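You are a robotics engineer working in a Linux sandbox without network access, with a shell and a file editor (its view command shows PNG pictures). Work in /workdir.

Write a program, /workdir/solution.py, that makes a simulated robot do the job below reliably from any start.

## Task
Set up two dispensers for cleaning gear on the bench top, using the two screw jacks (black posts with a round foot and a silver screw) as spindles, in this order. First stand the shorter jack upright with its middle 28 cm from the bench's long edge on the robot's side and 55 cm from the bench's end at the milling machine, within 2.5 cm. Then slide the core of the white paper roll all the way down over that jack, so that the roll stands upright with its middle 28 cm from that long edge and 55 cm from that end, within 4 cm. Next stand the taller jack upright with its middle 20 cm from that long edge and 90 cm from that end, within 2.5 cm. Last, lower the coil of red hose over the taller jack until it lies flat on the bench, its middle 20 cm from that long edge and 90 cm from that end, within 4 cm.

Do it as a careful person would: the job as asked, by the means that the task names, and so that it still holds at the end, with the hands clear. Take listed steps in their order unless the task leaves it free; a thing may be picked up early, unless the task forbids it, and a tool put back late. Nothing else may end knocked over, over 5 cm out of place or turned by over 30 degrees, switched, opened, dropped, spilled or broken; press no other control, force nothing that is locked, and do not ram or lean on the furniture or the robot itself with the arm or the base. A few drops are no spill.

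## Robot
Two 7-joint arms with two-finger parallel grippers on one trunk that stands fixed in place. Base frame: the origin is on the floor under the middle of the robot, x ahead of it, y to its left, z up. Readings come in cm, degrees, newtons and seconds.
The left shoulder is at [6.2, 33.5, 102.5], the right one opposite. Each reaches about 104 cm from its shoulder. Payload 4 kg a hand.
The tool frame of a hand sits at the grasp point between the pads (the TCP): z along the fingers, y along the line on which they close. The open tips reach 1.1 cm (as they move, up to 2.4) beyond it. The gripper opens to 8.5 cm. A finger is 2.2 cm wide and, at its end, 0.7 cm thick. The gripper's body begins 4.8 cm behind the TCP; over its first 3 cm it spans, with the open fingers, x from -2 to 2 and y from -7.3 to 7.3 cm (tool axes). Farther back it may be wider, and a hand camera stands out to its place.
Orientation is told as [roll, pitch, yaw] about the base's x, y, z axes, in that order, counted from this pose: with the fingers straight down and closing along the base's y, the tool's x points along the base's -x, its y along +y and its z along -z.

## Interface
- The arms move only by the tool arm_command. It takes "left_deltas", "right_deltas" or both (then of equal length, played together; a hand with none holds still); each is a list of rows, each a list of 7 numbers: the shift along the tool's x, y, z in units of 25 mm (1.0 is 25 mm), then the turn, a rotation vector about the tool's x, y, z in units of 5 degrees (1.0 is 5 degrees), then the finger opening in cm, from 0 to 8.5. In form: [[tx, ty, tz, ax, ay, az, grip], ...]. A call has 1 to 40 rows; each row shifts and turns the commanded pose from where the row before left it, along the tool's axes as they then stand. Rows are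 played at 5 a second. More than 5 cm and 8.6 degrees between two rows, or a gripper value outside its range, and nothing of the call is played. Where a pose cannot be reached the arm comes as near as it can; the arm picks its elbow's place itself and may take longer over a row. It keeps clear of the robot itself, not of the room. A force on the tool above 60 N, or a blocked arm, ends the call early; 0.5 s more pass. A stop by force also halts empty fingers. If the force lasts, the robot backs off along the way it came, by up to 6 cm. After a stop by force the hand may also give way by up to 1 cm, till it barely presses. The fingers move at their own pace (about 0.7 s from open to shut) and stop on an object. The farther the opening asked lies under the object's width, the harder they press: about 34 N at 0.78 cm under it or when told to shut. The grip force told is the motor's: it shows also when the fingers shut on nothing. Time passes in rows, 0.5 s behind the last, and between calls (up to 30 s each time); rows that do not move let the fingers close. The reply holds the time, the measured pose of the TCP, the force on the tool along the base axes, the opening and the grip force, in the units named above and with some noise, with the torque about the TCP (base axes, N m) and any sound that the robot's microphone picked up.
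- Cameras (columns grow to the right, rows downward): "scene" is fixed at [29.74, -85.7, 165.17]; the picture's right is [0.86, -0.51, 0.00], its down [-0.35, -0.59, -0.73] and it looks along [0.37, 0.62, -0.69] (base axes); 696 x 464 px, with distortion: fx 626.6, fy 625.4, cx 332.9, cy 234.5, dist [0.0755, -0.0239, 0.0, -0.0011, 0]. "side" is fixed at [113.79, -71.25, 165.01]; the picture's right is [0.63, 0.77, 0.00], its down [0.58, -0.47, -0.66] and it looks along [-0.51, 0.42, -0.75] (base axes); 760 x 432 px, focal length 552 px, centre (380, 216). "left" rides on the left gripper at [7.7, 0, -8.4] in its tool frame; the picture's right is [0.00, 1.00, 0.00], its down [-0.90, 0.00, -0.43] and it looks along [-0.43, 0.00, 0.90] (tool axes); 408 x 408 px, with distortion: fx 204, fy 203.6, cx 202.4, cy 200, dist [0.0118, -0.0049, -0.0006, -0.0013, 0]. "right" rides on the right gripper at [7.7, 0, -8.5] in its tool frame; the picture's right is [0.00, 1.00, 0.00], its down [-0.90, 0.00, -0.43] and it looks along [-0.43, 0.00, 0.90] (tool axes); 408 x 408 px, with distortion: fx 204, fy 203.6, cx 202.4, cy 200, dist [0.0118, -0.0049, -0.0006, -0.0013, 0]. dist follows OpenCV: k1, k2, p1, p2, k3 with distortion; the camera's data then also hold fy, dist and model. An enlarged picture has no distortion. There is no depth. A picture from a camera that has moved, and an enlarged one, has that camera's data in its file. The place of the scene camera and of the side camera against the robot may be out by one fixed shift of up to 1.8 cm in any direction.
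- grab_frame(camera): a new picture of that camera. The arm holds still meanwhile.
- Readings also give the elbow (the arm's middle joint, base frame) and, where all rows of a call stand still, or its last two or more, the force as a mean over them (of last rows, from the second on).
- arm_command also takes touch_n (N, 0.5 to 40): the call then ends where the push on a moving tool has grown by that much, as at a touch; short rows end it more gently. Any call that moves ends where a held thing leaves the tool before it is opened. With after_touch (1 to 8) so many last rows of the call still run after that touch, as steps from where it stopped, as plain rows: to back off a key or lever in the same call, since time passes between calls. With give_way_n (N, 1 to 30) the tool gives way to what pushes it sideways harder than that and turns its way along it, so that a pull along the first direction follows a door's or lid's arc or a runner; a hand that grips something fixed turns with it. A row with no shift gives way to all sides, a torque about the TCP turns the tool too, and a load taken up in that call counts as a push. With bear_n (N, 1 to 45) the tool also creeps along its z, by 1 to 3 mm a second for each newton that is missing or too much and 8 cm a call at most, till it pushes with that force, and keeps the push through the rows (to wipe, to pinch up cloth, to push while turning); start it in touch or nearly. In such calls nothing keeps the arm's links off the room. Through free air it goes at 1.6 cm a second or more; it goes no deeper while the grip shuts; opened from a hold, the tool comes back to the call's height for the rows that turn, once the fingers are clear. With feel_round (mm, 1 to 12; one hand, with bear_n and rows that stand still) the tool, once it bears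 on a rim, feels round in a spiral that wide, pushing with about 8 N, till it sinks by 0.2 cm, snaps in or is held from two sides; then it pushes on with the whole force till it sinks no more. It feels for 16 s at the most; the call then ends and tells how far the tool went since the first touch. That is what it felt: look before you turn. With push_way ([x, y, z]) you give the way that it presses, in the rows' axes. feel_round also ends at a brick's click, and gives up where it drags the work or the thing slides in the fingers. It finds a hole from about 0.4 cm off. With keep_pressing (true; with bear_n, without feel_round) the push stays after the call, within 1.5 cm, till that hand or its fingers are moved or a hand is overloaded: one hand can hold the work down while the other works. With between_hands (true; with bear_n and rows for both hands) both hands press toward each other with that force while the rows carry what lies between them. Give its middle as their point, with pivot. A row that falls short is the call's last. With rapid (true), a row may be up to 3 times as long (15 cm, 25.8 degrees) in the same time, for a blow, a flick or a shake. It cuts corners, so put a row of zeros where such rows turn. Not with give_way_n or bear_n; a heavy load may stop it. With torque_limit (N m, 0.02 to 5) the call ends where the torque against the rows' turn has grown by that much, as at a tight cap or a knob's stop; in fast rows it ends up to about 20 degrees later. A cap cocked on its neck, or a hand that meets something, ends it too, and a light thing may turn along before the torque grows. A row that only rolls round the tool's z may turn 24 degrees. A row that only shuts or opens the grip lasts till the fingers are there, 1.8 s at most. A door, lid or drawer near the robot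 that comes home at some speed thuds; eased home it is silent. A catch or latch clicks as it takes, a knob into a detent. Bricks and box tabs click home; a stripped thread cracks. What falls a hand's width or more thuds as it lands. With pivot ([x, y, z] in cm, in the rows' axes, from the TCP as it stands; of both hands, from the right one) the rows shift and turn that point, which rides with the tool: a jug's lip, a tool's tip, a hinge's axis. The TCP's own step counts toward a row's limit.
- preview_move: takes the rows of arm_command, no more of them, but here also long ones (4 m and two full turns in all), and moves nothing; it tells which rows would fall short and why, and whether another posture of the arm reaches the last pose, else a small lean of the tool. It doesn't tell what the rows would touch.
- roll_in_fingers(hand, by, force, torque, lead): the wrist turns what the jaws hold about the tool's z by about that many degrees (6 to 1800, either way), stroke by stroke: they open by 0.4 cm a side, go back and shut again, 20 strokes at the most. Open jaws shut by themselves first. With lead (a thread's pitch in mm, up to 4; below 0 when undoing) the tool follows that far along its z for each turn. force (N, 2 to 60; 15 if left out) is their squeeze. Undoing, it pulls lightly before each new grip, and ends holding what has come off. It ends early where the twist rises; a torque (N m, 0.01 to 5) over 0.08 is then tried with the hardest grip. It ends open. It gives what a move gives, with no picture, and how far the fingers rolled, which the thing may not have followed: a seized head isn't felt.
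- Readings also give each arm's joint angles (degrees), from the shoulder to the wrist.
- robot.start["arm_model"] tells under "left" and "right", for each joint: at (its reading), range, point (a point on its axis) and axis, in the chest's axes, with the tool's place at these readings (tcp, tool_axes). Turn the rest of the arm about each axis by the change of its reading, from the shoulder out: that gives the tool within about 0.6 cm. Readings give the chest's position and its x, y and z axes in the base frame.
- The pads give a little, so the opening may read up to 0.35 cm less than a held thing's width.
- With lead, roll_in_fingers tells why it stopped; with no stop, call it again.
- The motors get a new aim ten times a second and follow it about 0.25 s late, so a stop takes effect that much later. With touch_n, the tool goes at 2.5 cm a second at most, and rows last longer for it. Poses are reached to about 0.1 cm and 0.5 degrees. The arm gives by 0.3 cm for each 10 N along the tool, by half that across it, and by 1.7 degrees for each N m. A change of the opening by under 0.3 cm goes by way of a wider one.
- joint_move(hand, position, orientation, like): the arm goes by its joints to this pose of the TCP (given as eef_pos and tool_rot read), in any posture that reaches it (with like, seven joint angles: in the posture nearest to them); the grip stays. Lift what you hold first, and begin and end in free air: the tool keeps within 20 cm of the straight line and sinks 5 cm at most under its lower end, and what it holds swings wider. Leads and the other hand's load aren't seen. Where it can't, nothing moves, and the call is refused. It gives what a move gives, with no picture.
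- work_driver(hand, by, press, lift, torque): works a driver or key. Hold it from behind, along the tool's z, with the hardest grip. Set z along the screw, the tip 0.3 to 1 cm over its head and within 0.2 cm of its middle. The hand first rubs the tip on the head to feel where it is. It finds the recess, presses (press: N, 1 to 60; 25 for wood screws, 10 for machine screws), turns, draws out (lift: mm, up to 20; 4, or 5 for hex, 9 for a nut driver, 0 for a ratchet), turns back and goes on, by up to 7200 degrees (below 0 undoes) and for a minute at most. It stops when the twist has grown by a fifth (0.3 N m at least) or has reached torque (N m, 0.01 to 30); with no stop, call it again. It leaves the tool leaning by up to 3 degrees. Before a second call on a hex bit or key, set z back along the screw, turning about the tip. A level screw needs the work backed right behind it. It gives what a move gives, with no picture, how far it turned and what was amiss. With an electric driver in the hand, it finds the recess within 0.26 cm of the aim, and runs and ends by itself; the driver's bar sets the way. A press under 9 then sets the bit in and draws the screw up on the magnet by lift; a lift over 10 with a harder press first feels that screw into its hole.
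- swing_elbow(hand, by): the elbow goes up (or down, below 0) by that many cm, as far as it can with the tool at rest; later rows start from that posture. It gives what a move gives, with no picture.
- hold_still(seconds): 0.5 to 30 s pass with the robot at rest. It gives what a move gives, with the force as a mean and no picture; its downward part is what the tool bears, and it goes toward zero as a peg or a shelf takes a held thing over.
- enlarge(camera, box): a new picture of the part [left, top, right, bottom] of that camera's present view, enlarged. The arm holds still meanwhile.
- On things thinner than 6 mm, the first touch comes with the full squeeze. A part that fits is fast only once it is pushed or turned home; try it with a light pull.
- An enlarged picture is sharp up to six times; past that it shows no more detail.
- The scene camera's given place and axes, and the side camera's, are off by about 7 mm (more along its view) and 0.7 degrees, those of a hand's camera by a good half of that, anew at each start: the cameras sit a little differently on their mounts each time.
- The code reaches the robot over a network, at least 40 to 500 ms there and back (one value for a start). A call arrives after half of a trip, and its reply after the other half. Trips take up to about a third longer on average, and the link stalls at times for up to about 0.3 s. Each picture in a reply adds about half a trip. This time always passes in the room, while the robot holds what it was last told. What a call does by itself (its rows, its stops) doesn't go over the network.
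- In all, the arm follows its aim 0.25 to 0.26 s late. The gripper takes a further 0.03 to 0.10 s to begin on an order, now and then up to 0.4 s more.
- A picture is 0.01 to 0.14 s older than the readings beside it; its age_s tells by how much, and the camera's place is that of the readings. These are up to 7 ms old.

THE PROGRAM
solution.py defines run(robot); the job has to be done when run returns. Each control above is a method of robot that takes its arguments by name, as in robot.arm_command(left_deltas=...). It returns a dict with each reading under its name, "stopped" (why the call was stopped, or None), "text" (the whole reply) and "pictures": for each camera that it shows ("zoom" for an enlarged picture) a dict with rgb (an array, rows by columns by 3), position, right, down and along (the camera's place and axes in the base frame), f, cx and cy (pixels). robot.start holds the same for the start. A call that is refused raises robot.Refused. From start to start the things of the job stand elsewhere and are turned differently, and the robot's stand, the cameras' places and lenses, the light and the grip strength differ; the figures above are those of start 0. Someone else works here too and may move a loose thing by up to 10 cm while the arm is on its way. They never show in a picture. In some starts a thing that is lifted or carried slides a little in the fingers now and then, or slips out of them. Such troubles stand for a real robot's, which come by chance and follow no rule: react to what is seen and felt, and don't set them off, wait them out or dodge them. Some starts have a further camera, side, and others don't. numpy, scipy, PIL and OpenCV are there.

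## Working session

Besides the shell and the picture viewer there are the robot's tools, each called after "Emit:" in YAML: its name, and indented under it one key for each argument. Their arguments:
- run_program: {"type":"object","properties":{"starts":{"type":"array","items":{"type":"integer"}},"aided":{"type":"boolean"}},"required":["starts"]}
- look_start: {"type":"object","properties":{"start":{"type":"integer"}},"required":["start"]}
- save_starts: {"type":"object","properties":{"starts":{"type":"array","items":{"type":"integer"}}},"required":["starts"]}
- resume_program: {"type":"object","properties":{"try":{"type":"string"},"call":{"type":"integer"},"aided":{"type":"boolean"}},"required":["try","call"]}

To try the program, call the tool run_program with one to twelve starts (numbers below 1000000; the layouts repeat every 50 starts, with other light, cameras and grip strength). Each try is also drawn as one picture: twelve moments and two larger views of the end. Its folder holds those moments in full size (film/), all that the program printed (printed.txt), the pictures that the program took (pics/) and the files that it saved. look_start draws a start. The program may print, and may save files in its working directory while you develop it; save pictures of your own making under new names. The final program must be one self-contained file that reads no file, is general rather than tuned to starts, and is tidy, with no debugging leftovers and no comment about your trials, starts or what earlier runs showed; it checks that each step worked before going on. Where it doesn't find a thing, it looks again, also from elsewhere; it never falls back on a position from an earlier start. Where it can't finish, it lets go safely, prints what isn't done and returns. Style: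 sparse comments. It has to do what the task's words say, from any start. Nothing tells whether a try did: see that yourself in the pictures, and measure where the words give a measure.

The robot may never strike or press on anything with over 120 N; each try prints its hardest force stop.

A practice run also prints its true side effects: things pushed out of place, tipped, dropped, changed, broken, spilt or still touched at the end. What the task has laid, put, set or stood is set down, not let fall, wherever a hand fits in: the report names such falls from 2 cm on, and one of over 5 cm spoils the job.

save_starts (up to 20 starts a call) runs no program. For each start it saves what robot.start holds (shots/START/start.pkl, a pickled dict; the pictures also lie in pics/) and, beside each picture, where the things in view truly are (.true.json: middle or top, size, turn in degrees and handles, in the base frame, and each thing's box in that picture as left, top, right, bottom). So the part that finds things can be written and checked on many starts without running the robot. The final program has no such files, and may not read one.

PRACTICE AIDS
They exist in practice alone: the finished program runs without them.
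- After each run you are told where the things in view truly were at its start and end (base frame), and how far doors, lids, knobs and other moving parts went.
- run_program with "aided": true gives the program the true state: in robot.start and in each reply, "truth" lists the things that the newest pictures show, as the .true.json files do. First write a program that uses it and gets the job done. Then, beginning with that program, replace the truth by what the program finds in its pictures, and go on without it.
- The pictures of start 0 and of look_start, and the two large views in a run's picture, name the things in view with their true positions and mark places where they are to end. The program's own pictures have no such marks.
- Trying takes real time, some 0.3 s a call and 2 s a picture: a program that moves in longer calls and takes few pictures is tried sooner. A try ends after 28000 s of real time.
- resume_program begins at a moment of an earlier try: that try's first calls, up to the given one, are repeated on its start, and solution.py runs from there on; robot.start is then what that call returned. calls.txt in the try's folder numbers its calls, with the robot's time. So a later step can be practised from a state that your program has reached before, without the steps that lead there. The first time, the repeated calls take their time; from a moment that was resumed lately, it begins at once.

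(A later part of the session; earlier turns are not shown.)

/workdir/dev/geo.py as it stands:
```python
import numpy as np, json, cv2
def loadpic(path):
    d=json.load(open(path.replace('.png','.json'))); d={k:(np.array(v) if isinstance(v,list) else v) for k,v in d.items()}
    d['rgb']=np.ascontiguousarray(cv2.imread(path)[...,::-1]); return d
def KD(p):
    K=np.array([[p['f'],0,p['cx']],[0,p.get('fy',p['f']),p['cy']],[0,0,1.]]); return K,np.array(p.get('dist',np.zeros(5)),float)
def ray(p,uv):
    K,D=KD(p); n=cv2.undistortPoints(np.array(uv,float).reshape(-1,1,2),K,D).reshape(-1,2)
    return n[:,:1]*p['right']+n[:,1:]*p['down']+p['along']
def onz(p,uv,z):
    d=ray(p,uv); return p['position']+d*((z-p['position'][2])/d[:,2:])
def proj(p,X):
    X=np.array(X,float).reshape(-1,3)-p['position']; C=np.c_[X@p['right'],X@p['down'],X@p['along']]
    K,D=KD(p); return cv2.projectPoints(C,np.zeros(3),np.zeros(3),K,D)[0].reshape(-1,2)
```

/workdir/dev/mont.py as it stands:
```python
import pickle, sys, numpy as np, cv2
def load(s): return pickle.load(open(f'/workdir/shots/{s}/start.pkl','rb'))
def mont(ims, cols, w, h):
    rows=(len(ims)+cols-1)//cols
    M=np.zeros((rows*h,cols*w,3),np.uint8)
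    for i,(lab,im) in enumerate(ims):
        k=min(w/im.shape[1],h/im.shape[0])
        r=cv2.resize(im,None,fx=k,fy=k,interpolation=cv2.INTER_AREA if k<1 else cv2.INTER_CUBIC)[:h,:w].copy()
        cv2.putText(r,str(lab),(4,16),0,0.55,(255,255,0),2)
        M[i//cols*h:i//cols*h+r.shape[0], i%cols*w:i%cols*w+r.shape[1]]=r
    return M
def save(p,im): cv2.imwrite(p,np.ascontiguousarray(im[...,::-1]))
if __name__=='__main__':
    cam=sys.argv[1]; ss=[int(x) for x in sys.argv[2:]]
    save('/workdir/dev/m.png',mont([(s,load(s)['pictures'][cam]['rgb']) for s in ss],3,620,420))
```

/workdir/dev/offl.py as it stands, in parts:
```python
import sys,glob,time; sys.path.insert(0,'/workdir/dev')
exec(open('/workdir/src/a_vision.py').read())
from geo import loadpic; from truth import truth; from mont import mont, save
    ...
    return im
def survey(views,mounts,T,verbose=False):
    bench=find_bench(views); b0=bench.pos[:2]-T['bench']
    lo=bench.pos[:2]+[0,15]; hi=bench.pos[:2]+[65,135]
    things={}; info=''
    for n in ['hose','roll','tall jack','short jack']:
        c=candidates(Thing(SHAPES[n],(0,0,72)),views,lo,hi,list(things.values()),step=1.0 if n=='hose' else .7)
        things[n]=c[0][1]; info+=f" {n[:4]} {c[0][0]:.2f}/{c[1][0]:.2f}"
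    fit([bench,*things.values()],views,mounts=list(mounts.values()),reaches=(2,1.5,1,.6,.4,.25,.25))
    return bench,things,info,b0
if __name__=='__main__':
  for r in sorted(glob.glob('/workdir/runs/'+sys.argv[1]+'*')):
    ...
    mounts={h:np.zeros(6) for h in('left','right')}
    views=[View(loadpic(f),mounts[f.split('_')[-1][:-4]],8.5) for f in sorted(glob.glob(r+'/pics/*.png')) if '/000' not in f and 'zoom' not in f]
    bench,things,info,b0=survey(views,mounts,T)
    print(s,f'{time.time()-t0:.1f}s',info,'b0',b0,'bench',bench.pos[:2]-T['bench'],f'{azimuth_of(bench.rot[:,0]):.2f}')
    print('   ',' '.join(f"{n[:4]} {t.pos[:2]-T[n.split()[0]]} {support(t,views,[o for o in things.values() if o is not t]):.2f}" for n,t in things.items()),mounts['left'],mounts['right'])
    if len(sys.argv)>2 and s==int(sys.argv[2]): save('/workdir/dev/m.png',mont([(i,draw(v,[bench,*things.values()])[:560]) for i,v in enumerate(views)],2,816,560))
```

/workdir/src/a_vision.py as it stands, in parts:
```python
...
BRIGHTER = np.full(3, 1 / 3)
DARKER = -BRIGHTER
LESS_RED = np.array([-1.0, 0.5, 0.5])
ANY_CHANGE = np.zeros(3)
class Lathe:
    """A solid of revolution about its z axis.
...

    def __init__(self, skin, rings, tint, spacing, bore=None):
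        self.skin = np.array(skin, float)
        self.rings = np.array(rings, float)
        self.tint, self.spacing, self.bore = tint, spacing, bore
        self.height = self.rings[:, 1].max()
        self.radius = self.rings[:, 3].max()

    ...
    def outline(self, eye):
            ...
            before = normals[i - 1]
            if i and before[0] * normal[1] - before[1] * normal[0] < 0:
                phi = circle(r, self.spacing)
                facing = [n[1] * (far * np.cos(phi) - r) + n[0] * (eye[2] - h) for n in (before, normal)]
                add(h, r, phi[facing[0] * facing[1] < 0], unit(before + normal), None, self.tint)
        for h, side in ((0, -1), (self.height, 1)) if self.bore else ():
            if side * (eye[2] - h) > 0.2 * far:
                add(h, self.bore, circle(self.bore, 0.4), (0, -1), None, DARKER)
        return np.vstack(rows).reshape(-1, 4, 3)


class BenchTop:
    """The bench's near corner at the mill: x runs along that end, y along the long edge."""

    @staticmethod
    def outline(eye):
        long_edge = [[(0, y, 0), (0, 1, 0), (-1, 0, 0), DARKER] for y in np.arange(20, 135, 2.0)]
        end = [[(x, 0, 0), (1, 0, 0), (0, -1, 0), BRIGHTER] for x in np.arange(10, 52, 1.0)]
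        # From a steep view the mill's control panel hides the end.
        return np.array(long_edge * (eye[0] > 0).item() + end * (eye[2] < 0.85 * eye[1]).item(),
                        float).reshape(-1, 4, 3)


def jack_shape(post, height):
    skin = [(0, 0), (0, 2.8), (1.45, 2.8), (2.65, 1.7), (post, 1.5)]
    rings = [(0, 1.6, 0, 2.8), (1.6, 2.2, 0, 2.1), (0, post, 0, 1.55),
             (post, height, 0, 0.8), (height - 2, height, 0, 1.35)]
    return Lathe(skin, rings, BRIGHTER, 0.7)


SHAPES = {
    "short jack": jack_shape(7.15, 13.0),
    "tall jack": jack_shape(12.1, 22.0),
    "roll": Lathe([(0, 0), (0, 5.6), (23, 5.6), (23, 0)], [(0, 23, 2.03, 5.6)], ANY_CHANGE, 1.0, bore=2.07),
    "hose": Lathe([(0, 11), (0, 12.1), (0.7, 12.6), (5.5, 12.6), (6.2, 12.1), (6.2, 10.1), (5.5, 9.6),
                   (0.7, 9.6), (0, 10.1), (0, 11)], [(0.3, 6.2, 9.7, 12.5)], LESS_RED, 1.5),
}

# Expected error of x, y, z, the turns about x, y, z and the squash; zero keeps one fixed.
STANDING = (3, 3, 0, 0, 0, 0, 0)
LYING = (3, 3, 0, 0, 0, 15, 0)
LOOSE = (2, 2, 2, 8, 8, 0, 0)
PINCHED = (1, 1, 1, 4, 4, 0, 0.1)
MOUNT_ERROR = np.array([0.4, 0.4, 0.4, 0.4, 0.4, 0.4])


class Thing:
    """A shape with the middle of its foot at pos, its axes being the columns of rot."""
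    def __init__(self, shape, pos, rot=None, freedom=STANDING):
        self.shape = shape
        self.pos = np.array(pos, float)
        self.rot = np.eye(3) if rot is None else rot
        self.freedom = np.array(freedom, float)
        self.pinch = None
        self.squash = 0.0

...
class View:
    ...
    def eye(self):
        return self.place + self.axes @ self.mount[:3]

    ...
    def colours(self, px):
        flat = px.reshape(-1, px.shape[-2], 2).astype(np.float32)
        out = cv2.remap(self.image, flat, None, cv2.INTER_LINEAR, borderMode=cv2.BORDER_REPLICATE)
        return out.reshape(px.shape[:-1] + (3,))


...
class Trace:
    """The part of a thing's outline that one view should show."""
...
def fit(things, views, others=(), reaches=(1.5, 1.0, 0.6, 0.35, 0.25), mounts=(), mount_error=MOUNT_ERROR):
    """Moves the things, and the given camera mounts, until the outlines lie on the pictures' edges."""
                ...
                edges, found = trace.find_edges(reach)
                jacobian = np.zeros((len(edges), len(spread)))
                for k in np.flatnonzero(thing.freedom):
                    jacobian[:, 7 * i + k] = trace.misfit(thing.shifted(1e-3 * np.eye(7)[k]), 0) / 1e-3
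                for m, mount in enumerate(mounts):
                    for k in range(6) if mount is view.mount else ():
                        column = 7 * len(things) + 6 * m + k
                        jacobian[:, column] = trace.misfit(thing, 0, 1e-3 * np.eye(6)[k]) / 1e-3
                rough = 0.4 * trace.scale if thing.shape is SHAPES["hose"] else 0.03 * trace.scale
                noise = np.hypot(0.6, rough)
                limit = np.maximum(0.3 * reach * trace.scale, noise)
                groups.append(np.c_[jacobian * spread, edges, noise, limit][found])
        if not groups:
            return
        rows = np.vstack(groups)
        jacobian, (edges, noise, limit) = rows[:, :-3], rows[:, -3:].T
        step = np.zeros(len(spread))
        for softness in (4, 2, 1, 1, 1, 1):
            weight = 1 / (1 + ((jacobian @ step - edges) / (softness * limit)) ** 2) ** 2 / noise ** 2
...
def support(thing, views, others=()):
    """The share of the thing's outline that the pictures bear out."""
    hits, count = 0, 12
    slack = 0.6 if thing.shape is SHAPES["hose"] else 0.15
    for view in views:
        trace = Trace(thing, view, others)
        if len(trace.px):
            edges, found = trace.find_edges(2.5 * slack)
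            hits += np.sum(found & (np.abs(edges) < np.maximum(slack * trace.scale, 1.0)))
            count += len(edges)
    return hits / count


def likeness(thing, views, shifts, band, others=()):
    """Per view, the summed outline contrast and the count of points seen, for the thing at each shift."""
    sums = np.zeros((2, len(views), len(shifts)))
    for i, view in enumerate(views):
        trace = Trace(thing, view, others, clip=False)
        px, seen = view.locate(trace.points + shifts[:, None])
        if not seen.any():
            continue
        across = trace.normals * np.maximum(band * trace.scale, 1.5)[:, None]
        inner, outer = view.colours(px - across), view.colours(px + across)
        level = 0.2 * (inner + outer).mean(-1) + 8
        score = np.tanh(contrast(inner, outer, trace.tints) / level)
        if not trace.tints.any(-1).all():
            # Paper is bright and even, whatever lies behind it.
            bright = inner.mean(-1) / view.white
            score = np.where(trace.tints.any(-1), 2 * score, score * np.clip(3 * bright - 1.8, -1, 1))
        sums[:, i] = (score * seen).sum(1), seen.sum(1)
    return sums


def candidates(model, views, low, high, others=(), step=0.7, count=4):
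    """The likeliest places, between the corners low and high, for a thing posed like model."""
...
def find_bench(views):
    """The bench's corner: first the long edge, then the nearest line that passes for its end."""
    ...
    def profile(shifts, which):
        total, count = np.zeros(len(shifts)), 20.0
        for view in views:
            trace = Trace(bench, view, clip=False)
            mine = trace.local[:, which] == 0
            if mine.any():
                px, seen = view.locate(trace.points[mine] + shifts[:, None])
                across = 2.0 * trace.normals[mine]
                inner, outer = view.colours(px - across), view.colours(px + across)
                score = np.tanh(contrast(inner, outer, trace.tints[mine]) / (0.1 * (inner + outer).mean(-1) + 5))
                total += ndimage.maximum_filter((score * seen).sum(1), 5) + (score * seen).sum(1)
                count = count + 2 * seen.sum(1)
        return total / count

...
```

```bash
cd /workdir && python3 - <<'E'
s=open('src/a_vision.py').read()
a=s.index("class BenchTop:"); b=s.index("# Expected error of x")
s=s[:a]+'''class BenchTop:
    """The bench's near corner at the mill: x runs along that end, y along the long edge."""

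    BEVEL = 0.45

    @classmethod
    def outline(cls, eye):
        rows = []
        if eye[0] > 0:
            rows += [[(cls.BEVEL, y, 0), (0, 1, 0), (-1, 0, 0), DARKER] for y in np.arange(20, 135, 2.0)]
        # From a steep view the mill's control panel hides the end.
        if eye[2] < 0.85 * eye[1]:
            rows += [[(x, cls.BEVEL, 0), (1, 0, 0), (0, -1, 0), BRIGHTER] for x in np.arange(10, 52, 1.0)]
        return np.array(rows, float).reshape(-1, 4, 3)


def jack_shape(post, height):
    skin = [(0, 0), (0, 2.77), (1.3, 2.72), (2.65, 1.62), (post, 1.46)]
    rings = [(0, 1.4, 0, 2.8), (1.4, 2.1, 0, 2.1), (0, post, 0, 1.55),
             (post, height, 0, 0.8), (height - 2, height, 0, 1.35)]
    return Lathe(skin, rings, BRIGHTER, 0.7)


SHORT, TALL, ROLL, HOSE = "short jack", "tall jack", "paper roll", "hose coil"
SHAPES = {
    SHORT: jack_shape(7.15, 13.0),
    TALL: jack_shape(12.1, 22.0),
    ROLL: Lathe([(0, 0), (0, 5.57), (23, 5.57), (23, 0)], [(0, 23, 2.03, 5.6)], ANY_CHANGE, 1.0, bore=2.02),
    HOSE: Lathe([(0, 11.5), (0, 12.2), (0.6, 12.75), (6.2, 12.8), (6.8, 12.3), (6.8, 10.8), (6.2, 10.2),
                 (0.6, 10.35), (0, 10.9), (0, 11.5)], [(0.2, 6.7, 10.3, 12.7)], LESS_RED, 1.5, rough=0.3),
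}
UPPER_POST = Lathe([(8.2, 1.52), (11.8, 1.46)], SHAPES[TALL].rings, BRIGHTER, 0.4)

'''+s[b:]
s=s.replace("MOUNT_ERROR = np.array([0.4, 0.4, 0.4, 0.4, 0.4, 0.4])","MOUNT_ERROR = np.array([0.35, 0.35, 0.7, 0.3, 0.3, 0.3])")
s=s.replace("def __init__(self, skin, rings, tint, spacing, bore=None):","def __init__(self, skin, rings, tint=ANY_CHANGE, spacing=1.0, bore=None, rough=0.03):")
s=s.replace("self.tint, self.spacing, self.bore = tint, spacing, bore","self.tint, self.spacing, self.bore, self.rough = tint, spacing, bore, rough")
s=s.replace("    BEVEL = 0.45\n","    BEVEL = 0.45\n    rough = 0.1\n")
s=s.replace('''                rough = 0.4 * trace.scale if thing.shape is SHAPES["hose"] else 0.03 * trace.scale
                noise = np.hypot(0.6, rough)
''','''                noise = np.hypot(0.6, thing.shape.rough * trace.scale)
''')
s=s.replace('''slack = 0.6 if thing.shape is SHAPES["hose"] else 0.15''','''slack = 0.12 + 1.2 * thing.shape.rough''')
s=s.replace("return np.vstack(rows).reshape(-1, 4, 3)","return np.vstack([np.zeros((0, 12)), *rows]).reshape(-1, 4, 3)")
open('src/a_vision.py','w').write(s)
s=open('dev/offl.py').read()
a=s.index("def survey("); b=s.index("if __name__")
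s=s[:a]+'''KEY={SHORT:'short',TALL:'tall',ROLL:'roll',HOSE:'hose'}
def survey(views,mounts,T,verbose=False):
    bench=find_bench(views); b0=bench.pos[:2]-T['bench']
    lo=bench.pos[:2]+[0,15]; hi=bench.pos[:2]+[62,130]
    things={}; info=''
    for n in [HOSE,ROLL]:
        c=candidates(Thing(SHAPES[n],(0,0,72)),views,lo,hi,list(things.values()),step=1.4 if n==HOSE else 1.0)
        things[n]=c[0][1]; info+=f" {KEY[n]} {c[0][0]:.2f}/{c[1][0]:.2f}"
    c=candidates(Thing(SHAPES[SHORT],(0,0,72)),views,lo,hi,list(things.values()),step=.7)
    info+=' jacks '+'/'.join(f"{x[0]:.2f}" for x in c)
    things[SHORT],things[TALL]=c[0][1],c[1][1]
    fit([bench,*things.values()],views,mounts=list(mounts.values()),reaches=(2,1.5,1,.6))
    sp=[support(Thing(UPPER_POST,things[n].pos),views,[things[ROLL]]) for n in(SHORT,TALL)]; info+=f" post {sp[0]:.2f} {sp[1]:.2f}"
    if sp[0]>sp[1]: things[SHORT],things[TALL]=things[TALL],things[SHORT]
    things[TALL].shape=SHAPES[TALL]
    for m in mounts.values(): m[:]=0
    fit([bench,*things.values()],views,mounts=list(mounts.values()),reaches=(1.5,1,.6,.4,.25,.25))
    return bench,things,info,b0
'''+s[b:].replace("n.split()[0]","KEY[n]").replace("n[:4]","KEY[n]").replace("'zoom' not in f","('left' in f or 'right' in f)")
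open('dev/offl.py','w').write(s)
E
python3 dev/offl.py 010; python3 dev/offl.py 009
```

```text
Traceback (most recent call last):
  File "/workdir/dev/offl.py", line 38, in <module>
    bench,things,info,b0=survey(views,mounts,T)
                         ~~~~~~^^^^^^^^^^^^^^^^
  File "/workdir/dev/offl.py", line 17, in survey
    bench=find_bench(views); b0=bench.pos[:2]-T['bench']
                                ^^^^^^^^^
AttributeError: 'NoneType' object has no attribute 'pos'
Traceback (most recent call last):
  File "/workdir/dev/offl.py", line 38, in <module>
    bench,things,info,b0=survey(views,mounts,T)
                         ~~~~~~^^^^^^^^^^^^^^^^
  File "/workdir/dev/offl.py", line 17, in survey
    bench=find_bench(views); b0=bench.pos[:2]-T['bench']
                                ^^^^^^^^^
AttributeError: 'NoneType' object has no attribute 'pos'
```

```bash
cd /workdir && sed -i 's/mine = trace.local\[:, which\] == 0/mine = trace.local[:, which] == BenchTop.BEVEL/' src/a_vision.py && python3 dev/offl.py 010; python3 dev/offl.py 009
```

```text
24 10.8s  hose 0.58/0.14 roll 0.90/0.42 jacks 0.62/0.50/0.36/0.35 post 0.23 0.26 b0 [ 0.   -0.45] bench [ 0.23 -0.02] 0.02
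    hose [ 0.07 -0.03] 0.79 roll [ 0.16 -0.02] 0.92 short [ 0.19 -0.11] 0.76 tall [ 0.14 -0.06] 0.65 [-0.58 -0.06  0.88  0.24 -0.21 -0.14] [-0.01  0.05 -0.53 -0.12  0.11  0.44]
34 10.0s  hose 0.66/0.09 roll 0.95/0.32 jacks 0.64/0.54/0.42/0.40 post 0.14 0.74 b0 [-0.5  -0.95] bench [ 0.09 -0.09] -0.03
    hose [ 0.07 -0.01] 0.81 roll [-0.03 -0.12] 0.96 short [-0.  -0.1] 0.77 tall [ 0.01 -0.08] 0.76 [ 0.27 -0.33  0.21 -0.41 -0.17  0.36] [ 0.03  0.09  0.82  0.53 -0.32  0.08]
46 9.9s  hose 0.52/0.11 roll 0.84/0.42 jacks 0.56/0.51/0.41/0.41 post 0.20 0.70 b0 [-0.5  -0.45] bench [-0.22 -0.02] -0.21
    hose [0.15 0.12] 0.84 roll [0.01 0.07] 0.88 short [-0.07  0.03] 0.72 tall [-0.02  0.08] 0.71 [-0.59 -0.03 -0.32  0.04  0.02 -0.04] [ 0.06  0.07  0.97 -0.04  0.11  0.01]
7 11.4s  hose 0.57/0.10 roll 0.89/0.42 jacks 0.61/0.60/0.39/0.38 post 0.85 0.25 b0 [ 0.25 -0.7 ] bench [-0.08  0.02] -0.06
    hose [-0.07  0.23] 0.86 roll [0.09 0.05] 0.89 short [-0.05  0.17] 0.72 tall [-0.09  0.09] 0.76 [-0.4   0.3  -0.12 -0.22 -0.16  0.4 ] [ 0.28  0.21 -0.08 -0.   -0.02 -0.23]
32 10.6s  hose 0.66/0.09 roll 0.87/0.43 jacks 0.69/0.67/0.41/0.37 post 0.68 0.23 b0 [0.  1.3] bench [ 0.11 -0.24] 0.09
    hose [-0.11  0.17] 0.85 roll [0.04 0.04] 0.86 short [ 0.01 -0.02] 0.77 tall [-0.04  0.03] 0.75 [ 0.5   0.25 -0.23  0.26  0.03  0.06] [-0.29 -0.23  0.03 -0.23 -0.04 -0.03]
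35 10.0s  hose 0.55/0.10 roll 0.87/0.37 jacks 0.70/0.45/0.38/0.37 post 0.20 0.74 b0 [0.  0.8] bench [-0.08 -0.02] -0.14
    hose [0.23 0.16] 0.88 roll [ 0.07 -0.05] 0.94 short [ 0.04 -0.11] 0.80 tall [ 0.01 -0.08] 0.73 [-0.06  0.1  -0.82 -0.02  0.06  0.3 ] [ 0.05 -0.11  1.13  0.03  0.19 -0.44]
7 9.2s  hose 0.59/0.10 roll 0.84/0.43 jacks 0.65/0.63/0.42/0.37 post 0.83 0.22 b0 [ 0.   -1.95] bench [-0.02 -0.18] 0.02
    hose [-0.15  0.22] 0.85 roll [0.09 0.06] 0.86 short [-0.04  0.15] 0.74 tall [-0.12  0.09] 0.78 [-0.32  0.48 -0.04 -0.09 -0.2   0.32] [ 0.27  0.24 -0.11  0.01  0.   -0.25]
9 9.2s  hose 0.51/0.11 roll 0.85/0.41 jacks 0.58/0.49/0.41/0.36 post 0.83 0.15 b0 [ 0.   -3.95] bench [0.11 4.36] -0.02
    hose [0.17 0.11] 0.86 roll [0.08 0.03] 0.88 short [ 0.06 -0.11] 0.68 tall [ 0.06 -0.01] 0.76 [-0.5   0.06  0.19 -0.35 -0.53  0.17] [-0.54  0.05 -0.58  0.2  -0.02 -0.05]
```

```bash
cd /workdir && python3 - <<'E'
import sys,glob; sys.path.insert(0,'dev')
from mont import *
fs=[f for f in sorted(glob.glob('runs/010_start24/pics/*.png')) if '/000' not in f and 'zoom' not in f]
save('dev/m.png',mont([(i,cv2.imread(f)[:300,:,::-1]) for i,f in enumerate(fs)],3,490,360))
E
```

```text
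(no output)
```

View /workdir/dev/m.png

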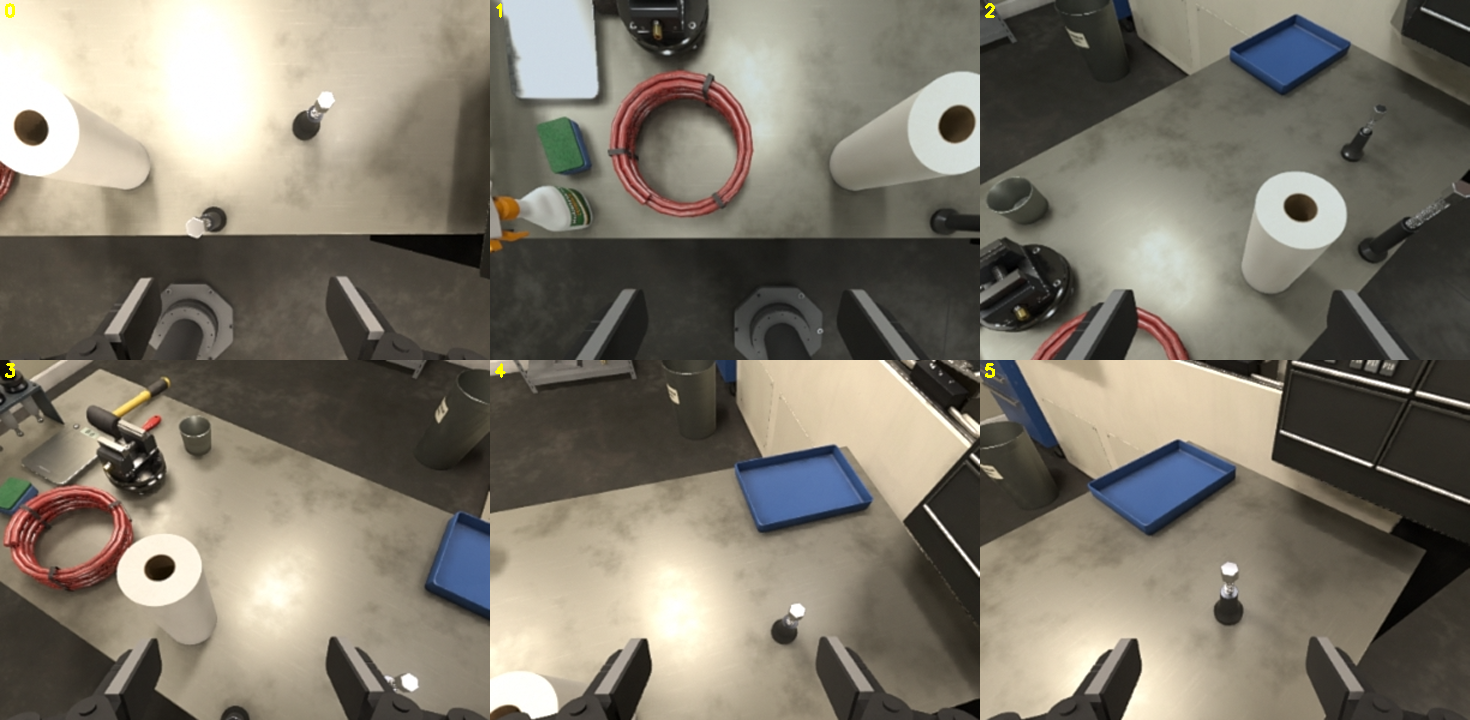

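```bash
cd /workdir && python3 - <<'E'
s=open('src/a_vision.py').read()
s=s.replace('''def likeness(''','''def tallness(jack, views, others=()):
    """How much it looks as if the black post went on to the taller jack's height."""
    post = Thing(UPPER_POST, jack.pos, jack.rot)
    shades = [np.ones(2)]
    for view in views:
        trace = Trace(post, view, others)
        if len(trace.px):
            inside = trace.px - 0.45 * trace.scale[:, None] * trace.normals
            shades.append(view.colours(inside).mean(-1) / view.white)
    return support(post, views, others) - np.concatenate(shades).clip(0, 1).mean()


def likeness(''')
open('src/a_vision.py','w').write(s)
s=open('dev/offl.py').read()
s=s.replace("support(Thing(UPPER_POST,things[n].pos),views,[things[ROLL]])","tallness(things[n],views,[things[ROLL]])")
open('dev/offl.py','w').write(s)
E
python3 dev/offl.py 010 | grep -o 'post.*b0'; python3 dev/offl.py 009 | grep -o 'post.*b0'; cat runs/010_start7/calls.txt | head -30 | cut -c1-150
```

```text
post -0.60 -0.13 b0
post -0.62 0.29 b0
post -0.63 0.37 b0
post 0.44 -0.64 b0
post 0.15 -0.67 b0
post -0.72 0.29 b0
post 0.42 -0.69 b0
post 0.46 -0.76 b0
1 0.9 s arm_command
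2 2.2 s arm_command
3 11.1 s joint_move
4 19.9 s joint_move
5 21.1 s hold_still
6 21.3 s grab_frame
7 21.6 s grab_frame
8 24.0 s arm_command
9 25.2 s hold_still
10 25.5 s grab_frame
11 27.7 s arm_command
12 29.8 s arm_command
13 31.0 s hold_still
14 31.2 s grab_frame
15 33.7 s arm_command
16 34.9 s hold_still
17 35.1 s grab_frame
18 36.9 s arm_command
19 38.2 s hold_still
20 38.4 s grab_frame
21 38.7 s enlarge
```

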